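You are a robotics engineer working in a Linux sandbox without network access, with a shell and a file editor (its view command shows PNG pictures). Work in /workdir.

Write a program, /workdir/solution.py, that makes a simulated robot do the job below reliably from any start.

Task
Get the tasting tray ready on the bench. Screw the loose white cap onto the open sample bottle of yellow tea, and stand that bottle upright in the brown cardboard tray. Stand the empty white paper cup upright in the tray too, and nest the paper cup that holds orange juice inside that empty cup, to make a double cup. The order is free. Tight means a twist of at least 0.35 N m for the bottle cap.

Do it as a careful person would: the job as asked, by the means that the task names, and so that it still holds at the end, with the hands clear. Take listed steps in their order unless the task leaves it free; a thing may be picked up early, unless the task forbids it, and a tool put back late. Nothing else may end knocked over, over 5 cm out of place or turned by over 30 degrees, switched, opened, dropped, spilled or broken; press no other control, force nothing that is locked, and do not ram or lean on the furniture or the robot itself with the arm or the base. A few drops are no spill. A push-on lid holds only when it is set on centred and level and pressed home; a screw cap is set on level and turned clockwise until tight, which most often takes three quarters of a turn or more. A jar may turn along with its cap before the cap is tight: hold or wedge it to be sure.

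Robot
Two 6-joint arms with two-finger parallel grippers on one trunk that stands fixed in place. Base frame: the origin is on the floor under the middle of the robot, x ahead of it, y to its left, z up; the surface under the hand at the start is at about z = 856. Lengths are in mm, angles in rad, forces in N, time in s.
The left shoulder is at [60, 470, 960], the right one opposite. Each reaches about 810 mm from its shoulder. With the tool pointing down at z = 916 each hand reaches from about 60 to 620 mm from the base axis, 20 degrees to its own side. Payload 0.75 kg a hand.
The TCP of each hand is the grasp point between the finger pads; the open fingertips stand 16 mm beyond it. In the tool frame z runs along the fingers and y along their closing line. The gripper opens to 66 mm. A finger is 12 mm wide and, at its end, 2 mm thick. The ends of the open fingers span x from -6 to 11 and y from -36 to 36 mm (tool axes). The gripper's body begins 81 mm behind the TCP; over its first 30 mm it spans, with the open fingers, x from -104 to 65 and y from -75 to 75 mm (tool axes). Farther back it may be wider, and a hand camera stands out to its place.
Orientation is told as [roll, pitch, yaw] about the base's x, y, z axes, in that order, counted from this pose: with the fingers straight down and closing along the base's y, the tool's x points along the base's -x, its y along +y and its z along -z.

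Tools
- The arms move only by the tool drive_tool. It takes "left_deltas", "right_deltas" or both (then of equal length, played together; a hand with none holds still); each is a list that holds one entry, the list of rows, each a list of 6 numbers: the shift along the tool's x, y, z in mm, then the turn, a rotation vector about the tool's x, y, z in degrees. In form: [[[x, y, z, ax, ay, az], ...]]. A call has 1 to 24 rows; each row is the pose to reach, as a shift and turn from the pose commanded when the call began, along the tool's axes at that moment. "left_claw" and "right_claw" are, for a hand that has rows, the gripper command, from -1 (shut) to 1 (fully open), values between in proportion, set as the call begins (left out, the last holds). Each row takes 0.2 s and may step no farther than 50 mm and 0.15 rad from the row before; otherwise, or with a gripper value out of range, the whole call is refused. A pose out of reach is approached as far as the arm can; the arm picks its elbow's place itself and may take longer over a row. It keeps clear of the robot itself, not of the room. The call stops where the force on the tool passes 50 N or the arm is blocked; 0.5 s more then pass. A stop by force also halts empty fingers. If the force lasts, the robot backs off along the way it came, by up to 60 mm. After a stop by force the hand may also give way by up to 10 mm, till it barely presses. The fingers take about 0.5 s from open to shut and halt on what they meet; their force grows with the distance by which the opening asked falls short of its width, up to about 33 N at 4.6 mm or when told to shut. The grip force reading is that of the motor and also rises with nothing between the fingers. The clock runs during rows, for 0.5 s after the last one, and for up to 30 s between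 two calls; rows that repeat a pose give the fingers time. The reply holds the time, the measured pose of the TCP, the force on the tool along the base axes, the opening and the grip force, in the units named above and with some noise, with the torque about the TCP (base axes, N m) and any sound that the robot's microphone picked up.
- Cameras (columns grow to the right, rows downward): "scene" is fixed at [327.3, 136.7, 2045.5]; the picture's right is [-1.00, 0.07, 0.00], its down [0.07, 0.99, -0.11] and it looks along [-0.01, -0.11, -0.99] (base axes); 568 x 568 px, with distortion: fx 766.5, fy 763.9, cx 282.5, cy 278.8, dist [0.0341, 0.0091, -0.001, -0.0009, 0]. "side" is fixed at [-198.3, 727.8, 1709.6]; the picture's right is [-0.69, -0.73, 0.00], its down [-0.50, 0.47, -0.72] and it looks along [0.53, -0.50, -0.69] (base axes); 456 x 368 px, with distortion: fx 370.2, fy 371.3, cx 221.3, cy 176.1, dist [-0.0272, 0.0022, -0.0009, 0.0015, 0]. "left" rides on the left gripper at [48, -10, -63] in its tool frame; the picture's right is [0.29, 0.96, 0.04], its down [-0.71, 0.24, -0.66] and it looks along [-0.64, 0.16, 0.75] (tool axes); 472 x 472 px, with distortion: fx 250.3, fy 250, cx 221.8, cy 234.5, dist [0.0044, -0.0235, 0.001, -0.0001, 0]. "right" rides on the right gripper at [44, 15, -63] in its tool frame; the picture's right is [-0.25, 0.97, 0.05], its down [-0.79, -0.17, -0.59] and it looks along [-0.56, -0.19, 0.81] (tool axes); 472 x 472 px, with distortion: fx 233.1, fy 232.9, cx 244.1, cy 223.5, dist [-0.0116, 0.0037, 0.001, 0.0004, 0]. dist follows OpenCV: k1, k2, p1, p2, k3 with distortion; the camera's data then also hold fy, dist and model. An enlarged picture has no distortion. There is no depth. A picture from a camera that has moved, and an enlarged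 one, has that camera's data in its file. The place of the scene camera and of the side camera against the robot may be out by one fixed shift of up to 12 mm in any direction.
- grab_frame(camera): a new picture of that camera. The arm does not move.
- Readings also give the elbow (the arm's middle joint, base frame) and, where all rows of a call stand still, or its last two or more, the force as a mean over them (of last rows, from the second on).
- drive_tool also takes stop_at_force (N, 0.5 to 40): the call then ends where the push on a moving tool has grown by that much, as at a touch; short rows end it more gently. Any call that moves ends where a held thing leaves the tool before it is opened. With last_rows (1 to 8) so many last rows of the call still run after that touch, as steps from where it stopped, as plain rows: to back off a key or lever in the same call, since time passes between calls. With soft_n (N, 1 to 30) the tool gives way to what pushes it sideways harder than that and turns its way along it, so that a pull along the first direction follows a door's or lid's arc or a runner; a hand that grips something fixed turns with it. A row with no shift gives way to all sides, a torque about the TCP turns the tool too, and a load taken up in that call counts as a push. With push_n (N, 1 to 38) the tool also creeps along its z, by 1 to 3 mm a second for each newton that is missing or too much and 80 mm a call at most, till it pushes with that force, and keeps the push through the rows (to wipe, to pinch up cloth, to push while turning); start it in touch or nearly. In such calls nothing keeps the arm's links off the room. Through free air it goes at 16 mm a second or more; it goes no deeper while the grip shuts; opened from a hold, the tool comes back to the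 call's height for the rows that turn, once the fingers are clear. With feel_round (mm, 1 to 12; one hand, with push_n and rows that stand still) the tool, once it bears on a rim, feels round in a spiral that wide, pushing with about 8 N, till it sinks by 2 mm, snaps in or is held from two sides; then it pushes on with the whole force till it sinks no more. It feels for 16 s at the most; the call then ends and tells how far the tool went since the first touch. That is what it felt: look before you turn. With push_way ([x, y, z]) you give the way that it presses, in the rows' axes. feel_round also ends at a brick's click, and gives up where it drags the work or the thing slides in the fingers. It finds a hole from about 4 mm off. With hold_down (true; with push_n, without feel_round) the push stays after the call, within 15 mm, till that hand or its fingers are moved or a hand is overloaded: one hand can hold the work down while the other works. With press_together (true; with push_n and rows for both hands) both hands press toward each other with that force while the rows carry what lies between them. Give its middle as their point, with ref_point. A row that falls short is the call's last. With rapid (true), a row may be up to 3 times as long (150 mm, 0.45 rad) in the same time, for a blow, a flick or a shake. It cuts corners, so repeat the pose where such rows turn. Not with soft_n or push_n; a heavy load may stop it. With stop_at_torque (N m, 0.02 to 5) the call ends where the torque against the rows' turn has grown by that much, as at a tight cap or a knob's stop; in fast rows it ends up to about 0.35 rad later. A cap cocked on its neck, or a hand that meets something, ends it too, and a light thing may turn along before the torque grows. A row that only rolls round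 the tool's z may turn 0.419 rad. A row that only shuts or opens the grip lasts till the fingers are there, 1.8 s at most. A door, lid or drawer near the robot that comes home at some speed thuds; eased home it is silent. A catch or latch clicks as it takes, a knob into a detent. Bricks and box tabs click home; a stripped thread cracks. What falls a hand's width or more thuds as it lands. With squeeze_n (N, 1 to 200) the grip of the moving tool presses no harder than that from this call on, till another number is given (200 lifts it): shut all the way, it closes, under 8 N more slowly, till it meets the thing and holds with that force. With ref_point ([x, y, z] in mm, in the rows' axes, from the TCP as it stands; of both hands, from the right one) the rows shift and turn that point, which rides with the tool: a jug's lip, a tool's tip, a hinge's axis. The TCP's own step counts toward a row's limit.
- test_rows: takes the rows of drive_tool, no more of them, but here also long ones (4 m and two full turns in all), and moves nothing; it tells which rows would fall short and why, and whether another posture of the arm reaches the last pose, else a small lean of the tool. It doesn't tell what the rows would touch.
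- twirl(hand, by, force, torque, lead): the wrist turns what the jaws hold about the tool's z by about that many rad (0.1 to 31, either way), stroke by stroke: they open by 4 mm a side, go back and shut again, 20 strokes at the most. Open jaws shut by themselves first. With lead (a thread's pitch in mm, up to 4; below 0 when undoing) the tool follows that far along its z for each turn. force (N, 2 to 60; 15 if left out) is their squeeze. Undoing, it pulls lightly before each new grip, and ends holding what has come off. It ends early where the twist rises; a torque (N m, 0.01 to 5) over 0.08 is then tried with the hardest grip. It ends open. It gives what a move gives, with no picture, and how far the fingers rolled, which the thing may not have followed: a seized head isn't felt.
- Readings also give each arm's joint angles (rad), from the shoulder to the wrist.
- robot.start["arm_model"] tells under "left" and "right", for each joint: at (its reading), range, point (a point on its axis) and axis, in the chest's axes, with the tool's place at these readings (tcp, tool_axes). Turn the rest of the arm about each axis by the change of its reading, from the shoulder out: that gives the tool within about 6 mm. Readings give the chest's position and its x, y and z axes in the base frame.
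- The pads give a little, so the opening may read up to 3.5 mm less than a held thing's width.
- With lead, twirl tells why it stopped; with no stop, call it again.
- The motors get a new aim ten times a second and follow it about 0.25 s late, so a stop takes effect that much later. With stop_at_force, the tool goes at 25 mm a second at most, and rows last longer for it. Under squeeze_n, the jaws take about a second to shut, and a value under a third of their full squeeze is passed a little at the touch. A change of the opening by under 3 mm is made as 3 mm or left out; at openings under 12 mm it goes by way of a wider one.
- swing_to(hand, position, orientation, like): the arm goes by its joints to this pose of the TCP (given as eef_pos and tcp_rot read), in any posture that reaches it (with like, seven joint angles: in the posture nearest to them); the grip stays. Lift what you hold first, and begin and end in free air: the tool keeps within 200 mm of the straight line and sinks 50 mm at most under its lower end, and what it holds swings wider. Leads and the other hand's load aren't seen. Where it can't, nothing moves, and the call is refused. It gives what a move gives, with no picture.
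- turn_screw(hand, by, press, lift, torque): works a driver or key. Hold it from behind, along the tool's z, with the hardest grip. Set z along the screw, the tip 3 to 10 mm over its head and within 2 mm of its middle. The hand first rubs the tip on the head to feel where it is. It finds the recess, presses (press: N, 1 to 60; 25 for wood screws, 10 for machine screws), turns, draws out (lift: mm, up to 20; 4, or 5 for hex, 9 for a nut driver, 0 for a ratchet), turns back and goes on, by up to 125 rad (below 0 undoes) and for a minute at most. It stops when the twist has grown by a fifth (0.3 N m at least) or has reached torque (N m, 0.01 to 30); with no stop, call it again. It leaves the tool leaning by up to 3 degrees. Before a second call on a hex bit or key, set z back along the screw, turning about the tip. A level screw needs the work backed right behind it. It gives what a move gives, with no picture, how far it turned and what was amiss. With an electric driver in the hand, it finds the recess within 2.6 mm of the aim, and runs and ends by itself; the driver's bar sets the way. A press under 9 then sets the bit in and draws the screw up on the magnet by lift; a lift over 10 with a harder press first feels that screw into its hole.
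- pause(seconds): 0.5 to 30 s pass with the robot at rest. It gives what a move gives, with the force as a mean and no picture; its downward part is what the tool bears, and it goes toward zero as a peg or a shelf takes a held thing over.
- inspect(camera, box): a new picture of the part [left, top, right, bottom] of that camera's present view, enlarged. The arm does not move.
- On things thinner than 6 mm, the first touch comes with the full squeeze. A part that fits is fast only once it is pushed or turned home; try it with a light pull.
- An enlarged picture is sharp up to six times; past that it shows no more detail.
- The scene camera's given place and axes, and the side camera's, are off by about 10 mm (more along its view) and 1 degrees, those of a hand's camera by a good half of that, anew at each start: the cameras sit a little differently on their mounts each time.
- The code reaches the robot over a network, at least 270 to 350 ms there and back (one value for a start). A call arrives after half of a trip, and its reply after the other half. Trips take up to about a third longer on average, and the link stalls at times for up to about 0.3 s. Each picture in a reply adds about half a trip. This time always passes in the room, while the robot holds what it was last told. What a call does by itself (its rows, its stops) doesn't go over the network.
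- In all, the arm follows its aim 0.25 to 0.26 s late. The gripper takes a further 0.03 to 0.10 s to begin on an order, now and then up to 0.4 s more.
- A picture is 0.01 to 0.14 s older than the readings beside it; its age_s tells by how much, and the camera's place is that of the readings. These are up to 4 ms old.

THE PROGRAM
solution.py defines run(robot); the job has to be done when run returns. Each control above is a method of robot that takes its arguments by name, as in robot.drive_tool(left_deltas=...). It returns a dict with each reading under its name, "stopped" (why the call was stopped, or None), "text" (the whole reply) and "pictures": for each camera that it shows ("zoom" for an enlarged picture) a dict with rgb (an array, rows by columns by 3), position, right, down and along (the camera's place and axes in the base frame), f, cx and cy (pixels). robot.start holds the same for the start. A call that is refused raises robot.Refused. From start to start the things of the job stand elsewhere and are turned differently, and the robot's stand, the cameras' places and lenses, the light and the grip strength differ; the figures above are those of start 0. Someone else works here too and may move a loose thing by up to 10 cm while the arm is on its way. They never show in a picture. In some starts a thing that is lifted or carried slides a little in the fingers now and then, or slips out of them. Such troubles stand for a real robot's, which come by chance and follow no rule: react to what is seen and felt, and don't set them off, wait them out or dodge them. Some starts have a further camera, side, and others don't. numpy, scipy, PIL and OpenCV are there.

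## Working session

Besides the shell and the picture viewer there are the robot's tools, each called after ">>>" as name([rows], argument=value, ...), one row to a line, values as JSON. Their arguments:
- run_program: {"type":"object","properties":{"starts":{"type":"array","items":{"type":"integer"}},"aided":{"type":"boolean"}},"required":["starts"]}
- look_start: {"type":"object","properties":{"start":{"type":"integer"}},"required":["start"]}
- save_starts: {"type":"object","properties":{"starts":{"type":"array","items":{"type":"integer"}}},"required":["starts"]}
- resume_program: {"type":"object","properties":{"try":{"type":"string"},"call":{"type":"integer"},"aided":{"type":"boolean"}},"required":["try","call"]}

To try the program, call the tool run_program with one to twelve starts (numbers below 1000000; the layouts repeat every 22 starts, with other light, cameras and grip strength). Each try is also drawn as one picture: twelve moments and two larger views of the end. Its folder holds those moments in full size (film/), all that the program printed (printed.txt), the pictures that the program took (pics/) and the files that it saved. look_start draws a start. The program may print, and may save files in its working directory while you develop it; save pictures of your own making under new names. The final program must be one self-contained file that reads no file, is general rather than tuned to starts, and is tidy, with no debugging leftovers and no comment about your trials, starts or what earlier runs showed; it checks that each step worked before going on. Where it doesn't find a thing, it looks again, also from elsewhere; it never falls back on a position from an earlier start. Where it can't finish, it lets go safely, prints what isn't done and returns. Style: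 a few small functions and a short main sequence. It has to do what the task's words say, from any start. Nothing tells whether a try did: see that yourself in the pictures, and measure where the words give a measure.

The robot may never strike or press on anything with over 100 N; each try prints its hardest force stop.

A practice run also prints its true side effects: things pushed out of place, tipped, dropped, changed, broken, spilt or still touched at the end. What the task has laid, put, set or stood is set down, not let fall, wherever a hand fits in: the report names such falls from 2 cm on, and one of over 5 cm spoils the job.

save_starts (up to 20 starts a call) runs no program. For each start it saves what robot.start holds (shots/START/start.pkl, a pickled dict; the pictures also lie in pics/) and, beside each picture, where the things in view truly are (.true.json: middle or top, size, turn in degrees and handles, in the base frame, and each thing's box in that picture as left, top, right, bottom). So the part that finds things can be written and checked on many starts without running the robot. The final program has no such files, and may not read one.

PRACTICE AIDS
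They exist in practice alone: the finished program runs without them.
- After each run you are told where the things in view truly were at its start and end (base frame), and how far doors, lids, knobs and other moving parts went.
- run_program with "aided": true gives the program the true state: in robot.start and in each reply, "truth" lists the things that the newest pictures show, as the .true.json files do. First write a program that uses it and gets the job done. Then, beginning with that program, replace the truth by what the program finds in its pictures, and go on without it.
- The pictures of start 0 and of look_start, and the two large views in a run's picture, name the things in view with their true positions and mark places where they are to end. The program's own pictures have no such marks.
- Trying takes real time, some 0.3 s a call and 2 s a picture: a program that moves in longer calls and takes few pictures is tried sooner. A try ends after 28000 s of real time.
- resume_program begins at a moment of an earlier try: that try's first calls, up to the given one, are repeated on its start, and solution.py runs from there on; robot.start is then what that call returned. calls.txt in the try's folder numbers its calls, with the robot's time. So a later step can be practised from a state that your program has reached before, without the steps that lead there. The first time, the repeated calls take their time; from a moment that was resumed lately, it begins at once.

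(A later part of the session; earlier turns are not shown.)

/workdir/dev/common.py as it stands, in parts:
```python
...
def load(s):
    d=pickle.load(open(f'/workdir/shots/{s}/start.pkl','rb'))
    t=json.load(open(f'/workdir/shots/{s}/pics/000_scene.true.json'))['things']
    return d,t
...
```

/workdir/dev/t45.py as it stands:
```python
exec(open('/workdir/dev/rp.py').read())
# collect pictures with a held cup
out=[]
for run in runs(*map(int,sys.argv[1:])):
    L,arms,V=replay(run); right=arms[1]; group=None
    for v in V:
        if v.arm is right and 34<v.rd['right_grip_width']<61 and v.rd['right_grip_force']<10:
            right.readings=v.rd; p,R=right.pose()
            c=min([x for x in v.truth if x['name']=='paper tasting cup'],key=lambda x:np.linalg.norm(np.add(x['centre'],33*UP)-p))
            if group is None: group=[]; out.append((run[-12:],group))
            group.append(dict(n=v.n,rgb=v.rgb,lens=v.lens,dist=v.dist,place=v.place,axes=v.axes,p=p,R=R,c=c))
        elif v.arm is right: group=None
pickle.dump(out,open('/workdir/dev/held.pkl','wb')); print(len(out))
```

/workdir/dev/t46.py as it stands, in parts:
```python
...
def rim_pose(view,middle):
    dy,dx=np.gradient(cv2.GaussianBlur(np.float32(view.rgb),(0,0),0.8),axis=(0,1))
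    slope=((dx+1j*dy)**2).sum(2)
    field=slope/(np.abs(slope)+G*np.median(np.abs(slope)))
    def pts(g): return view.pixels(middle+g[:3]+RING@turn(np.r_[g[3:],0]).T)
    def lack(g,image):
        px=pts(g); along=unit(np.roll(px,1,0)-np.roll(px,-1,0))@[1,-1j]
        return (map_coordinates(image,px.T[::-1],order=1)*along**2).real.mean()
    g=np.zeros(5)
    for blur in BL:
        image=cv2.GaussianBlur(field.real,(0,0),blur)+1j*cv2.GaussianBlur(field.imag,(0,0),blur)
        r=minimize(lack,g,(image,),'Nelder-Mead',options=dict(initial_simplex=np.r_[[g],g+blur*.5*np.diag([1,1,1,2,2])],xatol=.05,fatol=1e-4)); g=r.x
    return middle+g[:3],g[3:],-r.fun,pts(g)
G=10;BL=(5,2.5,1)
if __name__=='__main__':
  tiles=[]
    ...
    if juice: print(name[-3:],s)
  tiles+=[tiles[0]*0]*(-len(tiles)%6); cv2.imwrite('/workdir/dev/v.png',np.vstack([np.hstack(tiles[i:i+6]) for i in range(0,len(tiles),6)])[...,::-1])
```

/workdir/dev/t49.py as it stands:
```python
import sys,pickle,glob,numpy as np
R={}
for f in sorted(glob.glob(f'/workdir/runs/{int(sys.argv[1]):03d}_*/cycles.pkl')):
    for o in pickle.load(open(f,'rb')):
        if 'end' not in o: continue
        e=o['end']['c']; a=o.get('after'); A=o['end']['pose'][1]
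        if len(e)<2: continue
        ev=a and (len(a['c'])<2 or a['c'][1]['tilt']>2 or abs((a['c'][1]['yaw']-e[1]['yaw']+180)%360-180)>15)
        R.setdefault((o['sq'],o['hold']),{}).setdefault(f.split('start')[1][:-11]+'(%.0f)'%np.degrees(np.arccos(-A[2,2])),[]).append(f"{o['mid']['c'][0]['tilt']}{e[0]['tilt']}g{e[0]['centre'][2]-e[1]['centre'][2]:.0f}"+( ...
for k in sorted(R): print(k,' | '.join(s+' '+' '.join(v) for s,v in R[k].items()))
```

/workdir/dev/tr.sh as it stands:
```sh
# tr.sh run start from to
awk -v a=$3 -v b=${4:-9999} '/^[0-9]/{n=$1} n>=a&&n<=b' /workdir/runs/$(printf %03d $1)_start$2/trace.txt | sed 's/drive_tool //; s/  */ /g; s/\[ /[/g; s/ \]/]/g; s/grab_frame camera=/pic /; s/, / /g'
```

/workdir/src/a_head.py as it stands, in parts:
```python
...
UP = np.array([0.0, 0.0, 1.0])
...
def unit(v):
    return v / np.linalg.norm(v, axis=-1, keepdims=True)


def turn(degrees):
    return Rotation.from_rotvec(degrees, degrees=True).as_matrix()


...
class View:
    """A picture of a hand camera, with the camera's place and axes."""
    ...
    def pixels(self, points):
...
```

>>> run_program(starts=[38,41,87,103,44,108,111,104], aided=true)

```text
start 38: the program ran to its end; ended at 925 s after 484 calls; force stops 0; side effects: spilled 18 ml or g; something was spilt; picture: runs/050_start38/film.png
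truly, at the start (base frame, mm): tea sample bottle middle [481.0, 246.0, 940.0], turned 25.0 degrees; delivery tray top [524.0, 44.0, 871.0], turned 3.0 degrees; paper tasting cup middle [431.0, -138.0, 900.0], turned 176.0 degrees; paper tasting cup middle [404.0, -234.0, 900.0], turned -23.0 degrees; bottle cap middle [391.0, 232.0, 875.0], turned -34.0 degrees; cardboard delivery tray middle [524.0, 44.0, 895.0], turned 3.0 degrees; stationery drawer middle [435.0, 144.0, 740.0], slid to 0.0 (shut 0.0, open 330.0); spares drawer middle [481.0, -247.0, 740.0], slid to 0.0 (shut 0.0, open 330.0)
truly, at the end (base frame, mm): tea sample bottle middle [481.0, 246.0, 940.0], turned 25.0 degrees; delivery tray top [525.0, 44.0, 871.0], turned 3.0 degrees; paper tasting cup middle [383.0, -269.0, 900.0], turned -77.0 degrees; paper tasting cup middle [383.0, -269.0, 925.0], turned 4.0 degrees; bottle cap middle [391.0, 232.0, 875.0], turned -34.0 degrees; tag drawer middle [390.0, 535.0, 740.0], slid to 0.0 (shut 0.0, open 330.0)
truly, parts that move: stationery drawer slides from 0 (shut) to 330 (open) mm: 0 at the start, 0 to 0 on the way, 0 at the end; spares drawer slides from 0 (shut) to 330 (open) mm: 0 at the start, 0 to 0 on the way, 0 at the end; tag drawer slides from 0 (shut) to 330 (open) mm: 0 at the start, 0 to 0 on the way, 0 at the end; kitchen scale tare button slides from 0 (shut) to 2 (open) mm: -0 at the start, -0 to -0 on the way, -0 at the end; power button slides from 0 (shut) to 3 (open) mm: -0 at the start, -0 to -0 on the way, -0 at the end
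setback: the juice cup is not where it was expected
setback: the empty cup was not found

start 41: the program ran to its end; ended at 1369 s after 722 calls; force stops 0; side effects: cup tipped; cup tipped; spilled 8 ml or g; something was spilt; picture: runs/050_start41/film.png
truly, at the start (base frame, mm): tea sample bottle middle [498.0, 171.0, 942.0], turned -78.0 degrees; delivery tray top [448.0, -122.0, 873.0], turned -13.0 degrees; paper tasting cup middle [416.0, -241.0, 902.0], turned -99.0 degrees; paper tasting cup middle [327.0, -366.0, 902.0], turned 50.0 degrees; cardboard delivery tray middle [448.0, -122.0, 898.0], turned -13.0 degrees; bottle cap middle [414.0, 34.0, 877.0], turned -82.0 degrees; bottle cap middle [720.0, 589.0, 1066.0], turned -81.0 degrees; bottle cap middle [690.0, 492.0, 1061.0], turned -106.0 degrees; peach tea bottle middle [720.0, 589.0, 970.0], turned -81.0 degrees; orange juice bottle middle [690.0, 492.0, 967.0], turned -106.0 degrees; delivery card middle [605.0, -301.0, 869.0], turned -77.0 degrees; stationery drawer middle [411.0, 8.0, 742.0], slid to 0.0 (shut 0.0, open 330.0); spares drawer middle [371.0, -383.0, 742.0], slid to 0.0 (shut 0.0, open 330.0); bottle cap middle [719.0, 388.0, 1066.0], turned -96.0 degrees
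truly, at the end (base frame, mm): tea sample bottle middle [498.0, 171.0, 942.0], turned -78.0 degrees; delivery tray top [435.0, -133.0, 873.0], turned -13.0 degrees; paper tasting cup middle [461.0, -106.0, 897.0], turned 85.0 degrees; paper tasting cup middle [482.0, -121.0, 900.0], turned -117.0 degrees; cardboard delivery tray middle [435.0, -133.0, 898.0], turned -13.0 degrees; spares drawer middle [371.0, -383.0, 742.0], slid to 0.0 (shut 0.0, open 330.0); sponge middle [564.0, -518.0, 885.0]; tag drawer middle [451.0, 399.0, 742.0], slid to 0.0 (shut 0.0, open 330.0); delivery card middle [605.0, -301.0, 869.0], turned -77.0 degrees
truly, parts that move: stationery drawer slides from 0 (shut) to 330 (open) mm: 0 at the start, 0 to 0 on the way, -0 at the end; spares drawer slides from 0 (shut) to 330 (open) mm: 0 at the start, 0 to 0 on the way, 0 at the end; tag drawer slides from 0 (shut) to 330 (open) mm: 0 at the start, 0 to 0 on the way, 0 at the end; kitchen scale tare button slides from 0 (shut) to 2 (open) mm: -0 at the start, -0 to -0 on the way, -0 at the end; power button slides from 0 (shut) to 3 (open) mm: -0 at the start, -0 to -0 on the way, -0 at the end; print button slides from 0 (shut) to 3 (open) mm: -0 at the start, -0 to -0 on the way, -0 at the end
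setback: the double cup is not where it was expected
setback: the empty cup was not found

start 87: the program ran to its end; ended at 1651 s after 900 calls; force stops 0; side effects: something was spilt; picture: runs/050_start87/film.png
truly, at the start (base frame, mm): tea sample bottle middle [535.0, 302.0, 930.0], turned 136.0 degrees; delivery tray top [455.0, 90.0, 861.0], turned -1.0 degrees; paper tasting cup middle [379.0, -209.0, 890.0], turned 162.0 degrees; paper tasting cup middle [469.0, -111.0, 890.0], turned -98.0 degrees; bottle cap middle [587.0, 699.0, 1049.0], turned -98.0 degrees; bottle cap middle [603.0, 800.0, 1054.0], turned -73.0 degrees; cardboard delivery tray middle [455.0, 90.0, 884.0], turned -1.0 degrees; orange juice bottle middle [587.0, 699.0, 956.0], turned -98.0 degrees; peach tea bottle middle [603.0, 800.0, 958.0], turned -73.0 degrees; bottle cap middle [631.0, 601.0, 1054.0], turned -88.0 degrees; oolong tea bottle middle [631.0, 601.0, 958.0], turned -88.0 degrees; delivery card middle [614.0, -73.0, 857.0], turned -78.0 degrees; tag drawer middle [364.0, 573.0, 731.0], slid to 0.0 (shut 0.0, open 330.0); spares drawer middle [398.0, -213.0, 731.0], slid to 0.0 (shut 0.0, open 330.0); bottle cap middle [338.0, 297.0, 865.0], turned -48.0 degrees; kitchen scale tare button middle [652.0, 30.0, 876.0], slid to -0.0 (shut 0.0, open 2.0)
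truly, at the end (base frame, mm): tea sample bottle middle [535.0, 302.0, 930.0], turned 136.0 degrees; delivery tray top [454.0, 89.0, 861.0], turned -1.0 degrees; paper tasting cup middle [407.0, 75.0, 894.0], turned -63.0 degrees; paper tasting cup middle [491.0, -71.0, 890.0], turned -105.0 degrees; delivery card middle [614.0, -73.0, 857.0], turned -78.0 degrees; cardboard delivery tray middle [454.0, 89.0, 884.0], turned -1.0 degrees; kitchen scale tare button middle [652.0, 30.0, 876.0], slid to -0.0 (shut 0.0, open 2.0); bottle cap middle [338.0, 297.0, 865.0], turned -48.0 degrees; kitchen scale middle [752.0, 7.0, 866.0], turned -136.0 degrees; spares drawer middle [398.0, -213.0, 731.0], slid to 0.0 (shut 0.0, open 330.0); power button middle [831.0, -158.0, 1008.0], slid to -0.0 (shut 0.0, open 3.0); sponge middle [666.0, -357.0, 873.0]; stationery drawer middle [381.0, 180.0, 731.0], slid to 0.0 (shut 0.0, open 330.0); print button middle [833.0, -214.0, 1008.0], slid to -0.0 (shut 0.0, open 3.0); sticker roll lid middle [836.0, -284.0, 956.0], turned to -0.0 degrees (shut 0.0, open 105.0); bottle cap middle [829.0, 160.0, 998.0], turned -72.0 degrees
truly, parts that move: tag drawer slides from 0 (shut) to 330 (open) mm: 0 at the start, 0 to 0 on the way, 0 at the end; spares drawer slides from 0 (shut) to 330 (open) mm: 0 at the start, 0 to 0 on the way, 0 at the end; kitchen scale tare button slides from 0 (shut) to 2 (open) mm: -0 at the start, -0 to -0 on the way, -0 at the end; stationery drawer slides from 0 (shut) to 330 (open) mm: 0 at the start, 0 to 0 on the way, 0 at the end; print button slides from 0 (shut) to 3 (open) mm: -0 at the start, -0 to -0 on the way, -0 at the end; power button slides from 0 (shut) to 3 (open) mm: -0 at the start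, -0 to -0 on the way, -0 at the end; sticker roll lid turns from 0 (shut) to 105 (open) degrees: -0 at the start, -0 to -0 on the way, -0 at the end
setback: the right hand was held up (stopped in row 8 (right hand): the held thing left the tool; the commanded pose is now the measured one)

start 103: the program ran to its end; ended at 1580 s after 877 calls; force stops 0; side effects: cup broken; picture: runs/050_start103/film.png
truly, at the start (base frame, mm): tea sample bottle middle [457.0, 242.0, 931.0], turned 174.0 degrees; delivery tray top [468.0, -20.0, 862.0], turned 10.0 degrees; paper tasting cup middle [356.0, -231.0, 891.0], turned 95.0 degrees; paper tasting cup middle [459.0, -155.0, 891.0], turned -9.0 degrees; cardboard delivery tray middle [468.0, -20.0, 885.0], turned 10.0 degrees; bottle cap middle [573.0, 620.0, 1050.0], turned -96.0 degrees; bottle cap middle [586.0, 722.0, 1055.0], turned -71.0 degrees; bottle cap middle [345.0, 177.0, 866.0], turned -130.0 degrees; orange juice bottle middle [573.0, 620.0, 957.0], turned -96.0 degrees; peach tea bottle middle [586.0, 722.0, 959.0], turned -71.0 degrees; bottle cap middle [621.0, 524.0, 1055.0], turned -86.0 degrees; delivery card middle [613.0, -188.0, 858.0], turned -81.0 degrees; oolong tea bottle middle [621.0, 524.0, 959.0], turned -86.0 degrees; stationery drawer middle [383.0, 95.0, 732.0], slid to 0.0 (shut 0.0, open 330.0); spares drawer middle [411.0, -297.0, 732.0], slid to 0.0 (shut 0.0, open 330.0)
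truly, at the end (base frame, mm): tea sample bottle middle [457.0, 242.0, 931.0], turned 174.0 degrees; delivery tray top [465.0, -16.0, 862.0], turned 8.0 degrees; paper tasting cup middle [495.0, -31.0, 895.0], turned 171.0 degrees; paper tasting cup middle [463.0, -130.0, 891.0], turned -104.0 degrees; cardboard delivery tray middle [465.0, -16.0, 885.0], turned 8.0 degrees; delivery card middle [613.0, -188.0, 858.0], turned -81.0 degrees; kitchen scale tare button middle [723.0, -60.0, 877.0], slid to -0.0 (shut 0.0, open 2.0); spares drawer middle [411.0, -297.0, 732.0], slid to 0.0 (shut 0.0, open 330.0); sponge middle [634.0, -362.0, 874.0]; bottle cap middle [345.0, 177.0, 866.0], turned -130.0 degrees; stationery drawer middle [383.0, 95.0, 732.0], slid to 0.0 (shut 0.0, open 330.0); kitchen scale middle [825.0, -64.0, 867.0], turned -125.0 degrees; power button middle [842.0, -229.0, 1009.0], slid to -0.0 (shut 0.0, open 3.0); bottle cap middle [621.0, 524.0, 1055.0], turned -86.0 degrees; print button middle [846.0, -285.0, 1009.0], slid to -0.0 (shut 0.0, open 3.0); bottle cap middle [573.0, 620.0, 1050.0], turned -96.0 degrees
truly, parts that move: stationery drawer slides from 0 (shut) to 330 (open) mm: 0 at the start, 0 to 0 on the way, 0 at the end; spares drawer slides from 0 (shut) to 330 (open) mm: 0 at the start, 0 to 0 on the way, 0 at the end; tag drawer slides from 0 (shut) to 330 (open) mm: 0 at the start, 0 to 0 on the way, 0 at the end; kitchen scale tare button slides from 0 (shut) to 2 (open) mm: -0 at the start, -0 to -0 on the way, -0 at the end; power button slides from 0 (shut) to 3 (open) mm: -0 at the start, -0 to -0 on the way, -0 at the end; print button slides from 0 (shut) to 3 (open) mm: -0 at the start, -0 to -0 on the way, -0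 at the end; sticker roll lid turns from 0 (shut) to 105 (open) degrees: -0 at the start, -0 to -0 on the way, -0 at the end

start 44: the program ran to its end; ended at 1048 s after 572 calls; force stops 0; side effects: cup tipped; cup tipped; spilled 6 ml or g; something was spilt; picture: runs/050_start44/film.png
truly, at the start (base frame, mm): tea sample bottle middle [491.0, 264.0, 929.0], turned -98.0 degrees; delivery tray top [467.0, 33.0, 861.0], turned -15.0 degrees; paper tasting cup middle [326.0, -186.0, 889.0], turned 69.0 degrees; paper tasting cup middle [495.0, -265.0, 889.0], turned 23.0 degrees; bottle cap middle [382.0, 214.0, 864.0], turned -98.0 degrees; cardboard delivery tray middle [467.0, 33.0, 886.0], turned -15.0 degrees; stationery drawer middle [385.0, 147.0, 730.0], slid to 0.0 (shut 0.0, open 330.0); delivery card middle [580.0, -132.0, 856.0], turned -71.0 degrees; spares drawer middle [376.0, -246.0, 730.0], slid to 0.0 (shut 0.0, open 330.0)
truly, at the end (base frame, mm): tea sample bottle middle [491.0, 264.0, 929.0], turned -98.0 degrees; delivery tray top [464.0, 31.0, 861.0], turned -16.0 degrees; paper tasting cup middle [385.0, 19.0, 885.0], turned 61.0 degrees; paper tasting cup middle [405.0, 8.0, 887.0], turned 57.0 degrees; bottle cap middle [382.0, 214.0, 864.0], turned -98.0 degrees; spares drawer middle [376.0, -246.0, 730.0], slid to 0.0 (shut 0.0, open 330.0); sponge middle [614.0, -414.0, 872.0]; tag drawer middle [394.0, 540.0, 730.0], slid to 0.0 (shut 0.0, open 330.0)
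truly, parts that move: stationery drawer slides from 0 (shut) to 330 (open) mm: 0 at the start, 0 to 0 on the way, 0 at the end; spares drawer slides from 0 (shut) to 330 (open) mm: 0 at the start, 0 to 0 on the way, 0 at the end; tag drawer slides from 0 (shut) to 330 (open) mm: 0 at the start, 0 to 0 on the way, 0 at the end; print button slides from 0 (shut) to 3 (open) mm: -0 at the start, -0 to -0 on the way, -0 at the end; kitchen scale tare button slides from 0 (shut) to 2 (open) mm: -0 at the start, -0 to -0 on the way, -0 at the end; power button slides from 0 (shut) to 3 (open) mm: -0 at the start, -0 to -0 on the way, -0 at the end; sticker roll lid turns from 0 (shut) to 105 (open) degrees: -0 at the start, -0 to -0 on the way, -0 at the end
setback: the empty cup is not where it was expected
setback: the right hand was held up (stopped in row 4 (right hand): the held thing left the tool; the commanded pose is now the measured one)
setback: the empty cup was not found

start 108: the program ran to its end; ended at 1549 s after 841 calls; force stops 0; side effects: none; picture: runs/050_start108/film.png
truly, at the start (base frame, mm): tea sample bottle middle [436.0, 256.0, 929.0], turned 17.0 degrees; delivery tray top [457.0, -11.0, 859.0], turned 8.0 degrees; paper tasting cup middle [370.0, -219.0, 889.0], turned 131.0 degrees; paper tasting cup middle [455.0, -163.0, 889.0], turned -12.0 degrees; bottle cap middle [567.0, 722.0, 1053.0], turned -70.0 degrees; bottle cap middle [556.0, 621.0, 1048.0], turned -95.0 degrees; peach tea bottle middle [567.0, 722.0, 957.0], turned -70.0 degrees; orange juice bottle middle [556.0, 621.0, 954.0], turned -95.0 degrees; cardboard delivery tray middle [457.0, -11.0, 883.0], turned 8.0 degrees; bottle cap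 middle [302.0, 186.0, 864.0], turned -43.0 degrees; delivery card middle [578.0, -165.0, 856.0], turned -48.0 degrees; tag drawer middle [340.0, 483.0, 729.0], slid to 0.0 (shut 0.0, open 330.0); spares drawer middle [414.0, -300.0, 729.0], slid to 0.0 (shut 0.0, open 330.0)
truly, at the end (base frame, mm): tea sample bottle middle [436.0, 256.0, 929.0], turned 17.0 degrees; delivery tray top [457.0, -11.0, 859.0], turned 8.0 degrees; paper tasting cup middle [402.0, -39.0, 893.0], turned 154.0 degrees; paper tasting cup middle [480.0, -134.0, 889.0], turned -15.0 degrees; delivery card middle [578.0, -165.0, 856.0], turned -48.0 degrees; cardboard delivery tray middle [457.0, -11.0, 883.0], turned 8.0 degrees; kitchen scale tare button middle [688.0, -144.0, 874.0], slid to -0.0 (shut 0.0, open 2.0); spares drawer middle [414.0, -300.0, 729.0], slid to 0.0 (shut 0.0, open 330.0); bottle cap middle [302.0, 186.0, 864.0], turned -43.0 degrees; kitchen scale middle [777.0, -95.0, 864.0], turned -94.0 degrees; stationery drawer middle [377.0, 92.0, 729.0], slid to 0.0 (shut 0.0, open 330.0); power button middle [844.0, -223.0, 1007.0], slid to -0.0 (shut 0.0, open 3.0); bottle cap middle [606.0, 525.0, 1053.0], turned -85.0 degrees; sponge middle [661.0, -470.0, 872.0]; bottle cap middle [556.0, 621.0, 1048.0], turned -95.0 degrees; tag drawer middle [340.0, 483.0, 729.0], slid to 0.0 (shut 0.0, open 330.0)
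truly, parts that move: tag drawer slides from 0 (shut) to 330 (open) mm: 0 at the start, 0 to 0 on the way, 0 at the end; spares drawer slides from 0 (shut) to 330 (open) mm: 0 at the start, 0 to 0 on the way, 0 at the end; kitchen scale tare button slides from 0 (shut) to 2 (open) mm: -0 at the start, -0 to -0 on the way, -0 at the end; power button slides from 0 (shut) to 3 (open) mm: -0 at the start, -0 to -0 on the way, -0 at the end; print button slides from 0 (shut) to 3 (open) mm: -0 at the start, -0 to -0 on the way, -0 at the end; stationery drawer slides from 0 (shut) to 330 (open) mm: 0 at the start, 0 to 0 on the way, 0 at the end

start 111: the program ran to its end; ended at 367 s after 195 calls; force stops 0; side effects: none; picture: runs/050_start111/film.png
truly, at the start (base frame, mm): tea sample bottle middle [485.0, 227.0, 929.0], turned 162.0 degrees; delivery tray top [451.0, 49.0, 860.0], turned 11.0 degrees; paper tasting cup middle [325.0, -157.0, 889.0], turned 125.0 degrees; paper tasting cup middle [446.0, -145.0, 889.0], turned 9.0 degrees; bottle cap middle [571.0, 688.0, 1048.0], turned -98.0 degrees; bottle cap middle [586.0, 789.0, 1053.0], turned -73.0 degrees; cardboard delivery tray middle [451.0, 49.0, 885.0], turned 11.0 degrees; orange juice bottle middle [571.0, 688.0, 954.0], turned -98.0 degrees; peach tea bottle middle [586.0, 789.0, 957.0], turned -73.0 degrees; bottle cap middle [615.0, 590.0, 1053.0], turned -88.0 degrees; delivery card middle [555.0, -50.0, 856.0], turned -75.0 degrees; oolong tea bottle middle [615.0, 590.0, 957.0], turned -88.0 degrees; bottle cap middle [327.0, 264.0, 864.0], turned -38.0 degrees; spares drawer middle [382.0, -224.0, 729.0], slid to 0.0 (shut 0.0, open 330.0); tag drawer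 middle [348.0, 561.0, 729.0], slid to 0.0 (shut 0.0, open 330.0); kitchen scale tare button middle [654.0, -115.0, 874.0], slid to -0.0 (shut 0.0, open 2.0)
truly, at the end (base frame, mm): tea sample bottle middle [485.0, 227.0, 929.0], turned 162.0 degrees; delivery tray top [451.0, 49.0, 860.0], turned 11.0 degrees; paper tasting cup middle [451.0, -138.0, 889.0], turned -166.0 degrees; paper tasting cup middle [451.0, -138.0, 913.0], turned 17.0 degrees; bottle cap middle [327.0, 264.0, 864.0], turned -38.0 degrees; bottle cap middle [615.0, 590.0, 1053.0], turned -88.0 degrees; spares drawer middle [382.0, -224.0, 729.0], slid to 0.0 (shut 0.0, open 330.0)
truly, parts that move: spares drawer slides from 0 (shut) to 330 (open) mm: 0 at the start, 0 to 0 on the way, 0 at the end; tag drawer slides from 0 (shut) to 330 (open) mm: 0 at the start, 0 to 0 on the way, 0 at the end; kitchen scale tare button slides from 0 (shut) to 2 (open) mm: -0 at the start, -0 to -0 on the way, -0 at the end; stationery drawer slides from 0 (shut) to 330 (open) mm: 0 at the start, 0 to 0 on the way, 0 at the end; print button slides from 0 (shut) to 3 (open) mm: -0 at the start, -0 to -0 on the way, -0 at the end; power button slides from 0 (shut) to 3 (open) mm: -0 at the start, -0 to -0 on the way, -0 at the end; sticker roll lid turns from 0 (shut) to 105 (open) degrees: -0 at the start, -0 to -0 on the way, -0 at the end
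setback: the juice cup is not where it was expected
setback: the empty cup was not found

start 104: the program ran to its end; ended at 1260 s after 677 calls; force stops 0; side effects: cup tipped; cup tipped; spilled 7 ml or g; something was spilt; picture: runs/050_start104/film.png
truly, at the start (base frame, mm): tea sample bottle middle [481.0, 246.0, 940.0], turned 25.0 degrees; delivery tray top [524.0, 44.0, 871.0], turned 3.0 degrees; paper tasting cup middle [431.0, -138.0, 900.0], turned 176.0 degrees; paper tasting cup middle [404.0, -234.0, 900.0], turned -23.0 degrees; bottle cap middle [391.0, 232.0, 875.0], turned -34.0 degrees; cardboard delivery tray middle [524.0, 44.0, 895.0], turned 3.0 degrees; stationery drawer middle [435.0, 144.0, 740.0], slid to 0.0 (shut 0.0, open 330.0)
truly, at the end (base frame, mm): tea sample bottle middle [481.0, 246.0, 940.0], turned 25.0 degrees; delivery tray top [524.0, 47.0, 871.0], turned 3.0 degrees; paper tasting cup middle [518.0, 26.0, 895.0], turned 176.0 degrees; paper tasting cup middle [524.0, 49.0, 898.0], turned -21.0 degrees; bottle cap middle [391.0, 232.0, 875.0], turned -34.0 degrees; tag drawer middle [390.0, 535.0, 740.0], slid to 0.0 (shut 0.0, open 330.0)
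truly, parts that move: stationery drawer slides from 0 (shut) to 330 (open) mm: 0 at the start, 0 to 0 on the way, 0 at the end; spares drawer slides from 0 (shut) to 330 (open) mm: 0 at the start, 0 to 0 on the way, 0 at the end; tag drawer slides from 0 (shut) to 330 (open) mm: 0 at the start, 0 to 0 on the way, 0 at the end; kitchen scale tare button slides from 0 (shut) to 2 (open) mm: -0 at the start, -0 to -0 on the way, -0 at the end; power button slides from 0 (shut) to 3 (open) mm: -0 at the start, -0 to -0 on the way, -0 at the end
setback: the right hand was held up (stopped in row 1 (right hand): the held thing left the tool; the commanded pose is now the measured one)
setback: the empty cup was not found
```

```bash
cd /workdir; python dev/t49.py 50
```

```text
(2.5, 64) 103(34) 10g27 | 103(36) 33g26 | 103(35) 11g27 | 103(40) 00g28 | 104(41) 01g27 | 104(46) 42g26 | 104(45) 108g23 | 108(20) 148g27 10g27 00g28 | 108(25) 10g26 | 38(40) 11g28 | 38(41) 11g27 | 41(15) 10g28 11g28 11g29 | 44(30) 10g27 00g28 | 87(45) 44g24 74g25 | 87(46) 22g27 11g28
(2.5, 68) 103(40) 00g28 12g28 10g29 | 103(41) 73g26 | 104(40) 21g27 | 104(45) 70g28 | 104(46) 61g26 | 108(20) 33g27 10g27 01g28 | 108(26) 01g29 | 111(30) 10g26 | 38(40) 22g29 12g28 | 41(16) 01g28 01g25** | 41(15) 11g27 22g26 | 44(31) 53g24 | 44(35) 11g28 11g26 | 87(46) 10g28 63g23 40g25 | 87(44) 83g22
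(5.5, 64) 103(36) 10g25 01g28 | 103(35) 12g29 | 103(41) 11g28 | 104(41) 22g29 | 104(46) 31g27 | 108(20) 12g29 11g28 11g28 00g28 | 38(40) 00g28 84g29 | 41(15) 12g28 | 41(16) 01g28 01g28 | 44(31) 01g26 | 44(30) 11g27 | 87(46) 01g28 12g28 11g26 | 87(45) 00g27
(5.5, 68) 103(41) 22g28 01g27 | 103(36) 11g28 | 103(40) 22g27 | 104(41) 32g25 | 104(45) 11g26 | 104(46) 32g29 | 108(21) 33g26 33g27 11g28 | 108(24) 11g27 | 111(30) 99g40 | 38(40) 01g27 | 38(41) 22g27 | 41(16) 01g28 01g28 | 41(15) 01g26 | 44(30) 12g26 | 44(36) 12g28 | 87(46) 11g27 10g27 | 87(45) 10g28 00g29
```

```bash
cd /workdir; python - <<'EOF'
import pickle,glob,numpy as np
for d in sorted(glob.glob('runs/050_*')):
    L=pickle.load(open(d+'/log.pkl','rb')); C=pickle.load(open(d+'/cycles.pkl','rb'))
    def var(i):
        c=[o for o in C if o['grip']['n']<=i]
        if not c: return 'pre'
        o=c[-1]; return f"{o['sq']}/{o['hold']}{'+' if i>o.get('end',{'n':1e9})['n'] else ''}"
    print(d[-8:],' '.join(f"{i}:g{r['right_grip_force']:.0f}w{r['right_grip_width']:.0f}({var(i)})" for i,(n,k,r) in enumerate(L) if r.get('right_grip_force',0)>8.5),'|',' '.join(f"{i}:STOP({var(i)})" for i,(n,k,r) in enumerate(L) if r.get('stopped')))
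EOF
f() { sh dev/tr.sh 50 $1 $2 $3 | grep -v '# [mn]' | sed 's/ Tz[^ ]*//; s/right //' | cut -c1-130; echo; }; f 111 118 146
```

```text
start103 197:g10w47(2.5/64+) 496:g12w45(2.5/68+) 579:g9w44(5.5/68+) | 
start104 103:g9w53(2.5/68+) 276:g11w51(5.5/64+) 503:g11w52(2.5/68+) | 640:STOP(2.5/64+)
start108 67:g9w49(pre) 151:g13w49(5.5/68+) 338:g10w49(5.5/68+) 751:g12w47(5.5/68+) | 
start111  | 
_start38 346:g12w48(5.5/68+) | 
_start41 64:g11w49(pre) 92:g10w50(2.5/68+) 169:g9w47(5.5/68+) 260:g10w48(5.5/64+) 284:g15w52(2.5/68+) 588:g10w48(2.5/64+) | 
_start44 220:g9w45(2.5/64+) | 535:STOP(2.5/68+)
_start87 404:g12w49(2.5/64) 707:g13w49(2.5/68) | 304:STOP(2.5/68+)
118 pic right
 T cup [432 -61 990] yaw 28.0 tilt 5 foot 953.0
119 224.4 2x[1.5 -0.9 6. -0.9 -1. -0.7] -> [433.1 -61.6 1023.9] F[3.5 4.7 7.4] w50.6 g3.7
120 pic right
 T cup [433 -56 989] yaw 30.0 tilt 7 foot 951.0
 # find empty cup [403.7 8.6 927.5] vote 0.81 views 1
121 227.4 8x[-36.5 65.8 19.2 -0. 0.2 0.2] -> [403.6 6.9 1024.7] F[-13.4 -19.6 -9.0] w50.6 g4.2
122 228.7 2x[8.6 -3.2 11.4 -0.4 1.2 0.1] -> [404.0 7.4 1017.2] F[2.9 5.9 7.4] w50.6 g3.9
123 230.2 3x[8.3 -1.1 12.9 -0.1 0.1 -0.1] -> [403.7 7.5 1001.5] F[2.0 4.6 6.4] w50.6 g4.0
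124 233.3 11x[16.3 -1.5 27.1 0.5 -0.6 0.1] -> [403.6 6.4 969.5] F[2.1 4.1 6.7] w50.6 g3.8
125 239.1 pause seconds=5
126 pic right
 T cup [406 18 894] yaw -150.0 tilt 4 foot 859.0
 T cup [403 15 934] yaw 30.0 tilt 9 foot 895.0
127 246.6 pause seconds=6
128 pic right
 T cup [406 19 894] yaw -150.0 tilt 4 foot 859.0
 T cup [403 14 934] yaw 30.0 tilt 9 foot 895.0
129 248.7 4x[-28.2 3.2 -44.9 -0. -2.6 -0.2] -> [404.9 7.7 992.9] F[-1.5 -3.2 -10.3] w55.4 g7.8
130 250.6 5x[-19.9 2.4 -34.6 0. 0. 0.] -> [404.5 7.3 1032.1] F[-1.4 -1.9 -11.0] w55.4 g7.0
 # == travel
131 253.7 11x[100.5 -126.6 -29.7 6.6 -0.7 12.4] -> [448.6 -145.0 1008.0] F[15.4 12.9 2.7] w55.4 g7.5
132 pic right
 T cup [453 -134 933] yaw -163.0 tilt 4 foot 898.0
 T cup [449 -138 973] yaw 17.0 tilt 10 foot 933.0
133 256.2 6x[36.2 -5. 60.7 1.7 2.7 0.7] -> [451.4 -145.5 960.4] F[4.4 1.4 10.0] w55.4 g7.1
 # == lower
134 258.8 8x[14. -2.1 16.4 0.5 0.9 0.2] -> [449.5 -147.0 941.2] F[3.2 2.2 9.6] w54.1 g3.1
135 260.0 2x[-4.4 -2.9 -3.4 -0.1 0.1 0.1] -> [448.7 -148.1 941.4] F[-13.1 -7.2 2.5] w54.1 g2.8
136 268.9 pause seconds=8
137 271.4 8x[10.1 0.9 12.3 0.4 0.1 0.2] -> [452.1 -148.0 937.6] F[3.9 2.8 16.7] w52.2 g4.3
138 272.9 2x[-23. 2.2 -30.9 -0.1 -2.4 -0.1] -> [449.2 -149.1 940.7] F[0.0 -1.1 -8.8] w51.3 g4.5
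139 281.8 pause seconds=8
140 283.7 5x[8.5 -0.4 8.8 -0.1 -0.9 -0.1] -> [449.8 -147.1 940.3] F[13.0 9.0 4.0] w50.1 g4.3
141 285.3 4x[5.6 -1. 14.3 0.1 2.5 0.2] -> [451.0 -146.7 938.4] F[-8.9 -6.1 4.3] w49.9 g5.0
142 287.0 4x[2.4 0. 4. -0.3 0.8 -0.4] -> [451.3 -145.6 937.1] F[-11.2 -8.7 6.8] w50.4 g6.0
143 288.6 3x[7.1 -0.6 5.9 0. -0.4 0.3] -> [453.1 -144.8 935.8] F[5.5 6.4 15.2] w50.6 g6.4
144 289.8 2x[-3.4 0.9 0.4 0.2 1. 0.3] -> [453.0 -144.3 935.9] F[-10.8 -9.9 8.5] w50.6 g6.5
145 291.3 3x[6.8 -0.2 5.2 -0.1 -0.2 -0.2] -> [454.5 -143.5 934.8] F[5.1 4.3 23.1] w50.6 g6.4
146 292.6 2x[-23.2 1.9 -30.6 -0. -2.3 -0.] -> [450.8 -145.9 937.2] F[-2.0 -2.4 -4.3] w50.4 g6.3
```

```bash
cd /workdir; python dev/t45.py 39 41 50
cat > dev/t50.py <<'EOF'
exec(open('/workdir/dev/rp.py').read())
from scipy.optimize import minimize
from scipy.ndimage import map_coordinates
RF=18.5
def cup_pose(view,rim,across,free=False):
    dy,dx=np.gradient(cv2.GaussianBlur(np.float32(view.rgb),(0,0),1),axis=(0,1))
    slope=((dx+1j*dy)**2).sum(2)
    field=slope/(np.abs(slope)+G*np.median(np.abs(slope)))
    toward=unit(np.cross(UP,across)); toward*=np.sign(toward@(view.place-rim))
    axes=np.array([toward,np.cross(UP,toward),UP])
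    a=np.radians(np.arange(-180,181,6)); b=np.radians(np.arange(-60,61,4))
    def pts(g):
        top=np.c_[(29+K*g[5])*np.cos(a),(29-g[5])*np.sin(a),0*a]
        r=RF+(g[6] if free else 0)
        foot=np.c_[r*np.cos(b),r*np.sin(b),0*b-66.5]
        return [view.pixels(rim+(g[:3]+p@turn(np.r_[g[3:5],0]).T)@axes) for p in (top,foot)]
    size=np.array([3,2,5,3,8,6]) if not free else np.array([2,2,2,.1,.1,6,9])
    def lack(g,image,parts=False):
        v=[(map_coordinates(image,px.T[::-1],order=1)*(unit(np.gradient(px,axis=0))@[1,-1j])**2).real.mean() for px in pts(g)]
        return v if parts else sum(v)+P*((g/size)**2).sum()
    g=np.zeros(len(size))
    for blur in BL:
        image=cv2.GaussianBlur(field.real,(0,0),blur)+1j*cv2.GaussianBlur(field.imag,(0,0),blur)
        r=minimize(lack,g,(image,),'Nelder-Mead',options=dict(initial_simplex=np.r_[[g],g+blur*.1*np.diag(size)],xatol=.1,fatol=1e-3)); g=r.x
    return g,axes,lack(g,image,True),np.vstack(pts(g))
G=10;BL=(6,3,1);K=1;P=.01
def V(d): v=View.__new__(View); v.__dict__.update(d); return v
def tile(v,px,text=''):
    im=v.rgb.copy()
    for q in px[::2]: cv2.circle(im,tuple(int(x+.5) for x in q),1,(0,255,0),-1)
    im=np.ascontiguousarray(im[:330,110:380][::-1,::-1]); cv2.putText(im,text,(3,18),0,.5,(255,0,0),1); return im
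def sheet(tiles,n=7):
    tiles+=[tiles[0]*0]*(-len(tiles)%n); cv2.imwrite('/workdir/dev/v.png',np.vstack([np.hstack(tiles[i:i+n]) for i in range(0,len(tiles),n)])[...,::-1])
H=pickle.load(open('/workdir/dev/held.pkl','rb'))
if __name__=='__main__':
  tiles=[]; seen=set()
  for name,group in H:
    if len(group)<5 or name in seen: continue
    seen.add(name); d=group[0]; v=V(d)
    g,axes,votes,px=cup_pose(v,d['p']-1.5*UP,d['R'][:,1],True)
    print(name[-3:],g,np.array(votes)*-10); tiles.append(tile(v,px,name[-3:]))
  sheet(tiles[:21])
EOF
python dev/t50.py
```

```text
197
t68 [-0.1 -0.4  3.5 -0.  -0.   1.6  1.2] [6.7 5.5]
t79 [ 1.9 -1.6  5.  -0.   0.  11.3  2.4] [2.7 3.7]
t80 [-4.8  0.7 -3.   0.   0.   1.9  1.8] [7.4 7. ]
t82 [-3.1  0.3 -0.1  0.1  0.   3.4  0.6] [6.6 3.9]
t83 [-2.7  0.4  1.8  0.  -0.   2.4  4.1] [7.3 3.5]
t84 [-2.5  0.6 -0.1  0.  -0.   1.2  2.3] [7.8 6.2]
t85 [-3.4  0.5 -6.8  0.   0.   2.2  2.2] [7.8 7.4]
t87 [ 1.8  0.   4.9  0.  -0.   2.7 -0.1] [5.9 8. ]
100 [-2.2  0.1 -0.5  0.   0.1  0.7  2. ] [7.8 6.5]
101 [-1.   2.3  0.2  0.   0.   2.  -2.9] [-0.2  2.3]
102 [-5.9  1.8 -2.4  0.   0.   2.   2.4] [7.2 4.9]
103 [-4.6  0.9 -2.   0.  -0.   1.9  1.9] [7.8 5.7]
104 [ 3.3 -1.3  5.7 -0.1 -0.   3.7 -0.2] [5.3 6.6]
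105 [-2.3 -1.4 -0.3  0.  -0.   2.6  0.4] [5.4 3.5]
106 [-2.7 -0.3  1.  -0.  -0.   2.2  2. ] [7.4 6.5]
107 [-5.1  0.3  0.5  0.   0.   2.   1.9] [7.4 6.1]
108 [-3.5  1.2 -2.7 -0.   0.   1.3  2.3] [7.1 5.4]
109 [ 1.7 -0.   6.3 -0.  -0.1  2.1  0.9] [5.2 3.9]
110 [-2.9 -0.6  0.1  0.1  0.1  2.5  1.4] [7.6 5.3]
111 [-4.   0.2  2.1  0.   0.   1.1  1.3] [7.2 3.9]
t38 [-0.5 -0.8  2.   0.   0.   0.9  2.4] [6.2 6.1]
t41 [-2.8  0.6  0.5  0.   0.   1.5  2.3] [7.3 6.4]
t44 [-1.8  0.1 -0.6  0.   0.   4.2  3.1] [6.6 5.2]
t87 [ 0.6 -0.3  4.9 -0.1 -0.1  1.8  1.1] [6.7 7.3]
103 [ 0.9 -1.2  2.2 -0.  -0.1  4.7 -0.7] [5.3 5.5]
104 [-0.9  0.3 -0.9 -0.   0.  -0.1  1.7] [6.5 5.5]
108 [-1.6  0.6 -1.8  0.  -0.   3.4 -0.3] [4.5 5.2]
111 [-1.3  0.5  0.7  0.   0.   1.3  1.4] [7.3 3.8]
```

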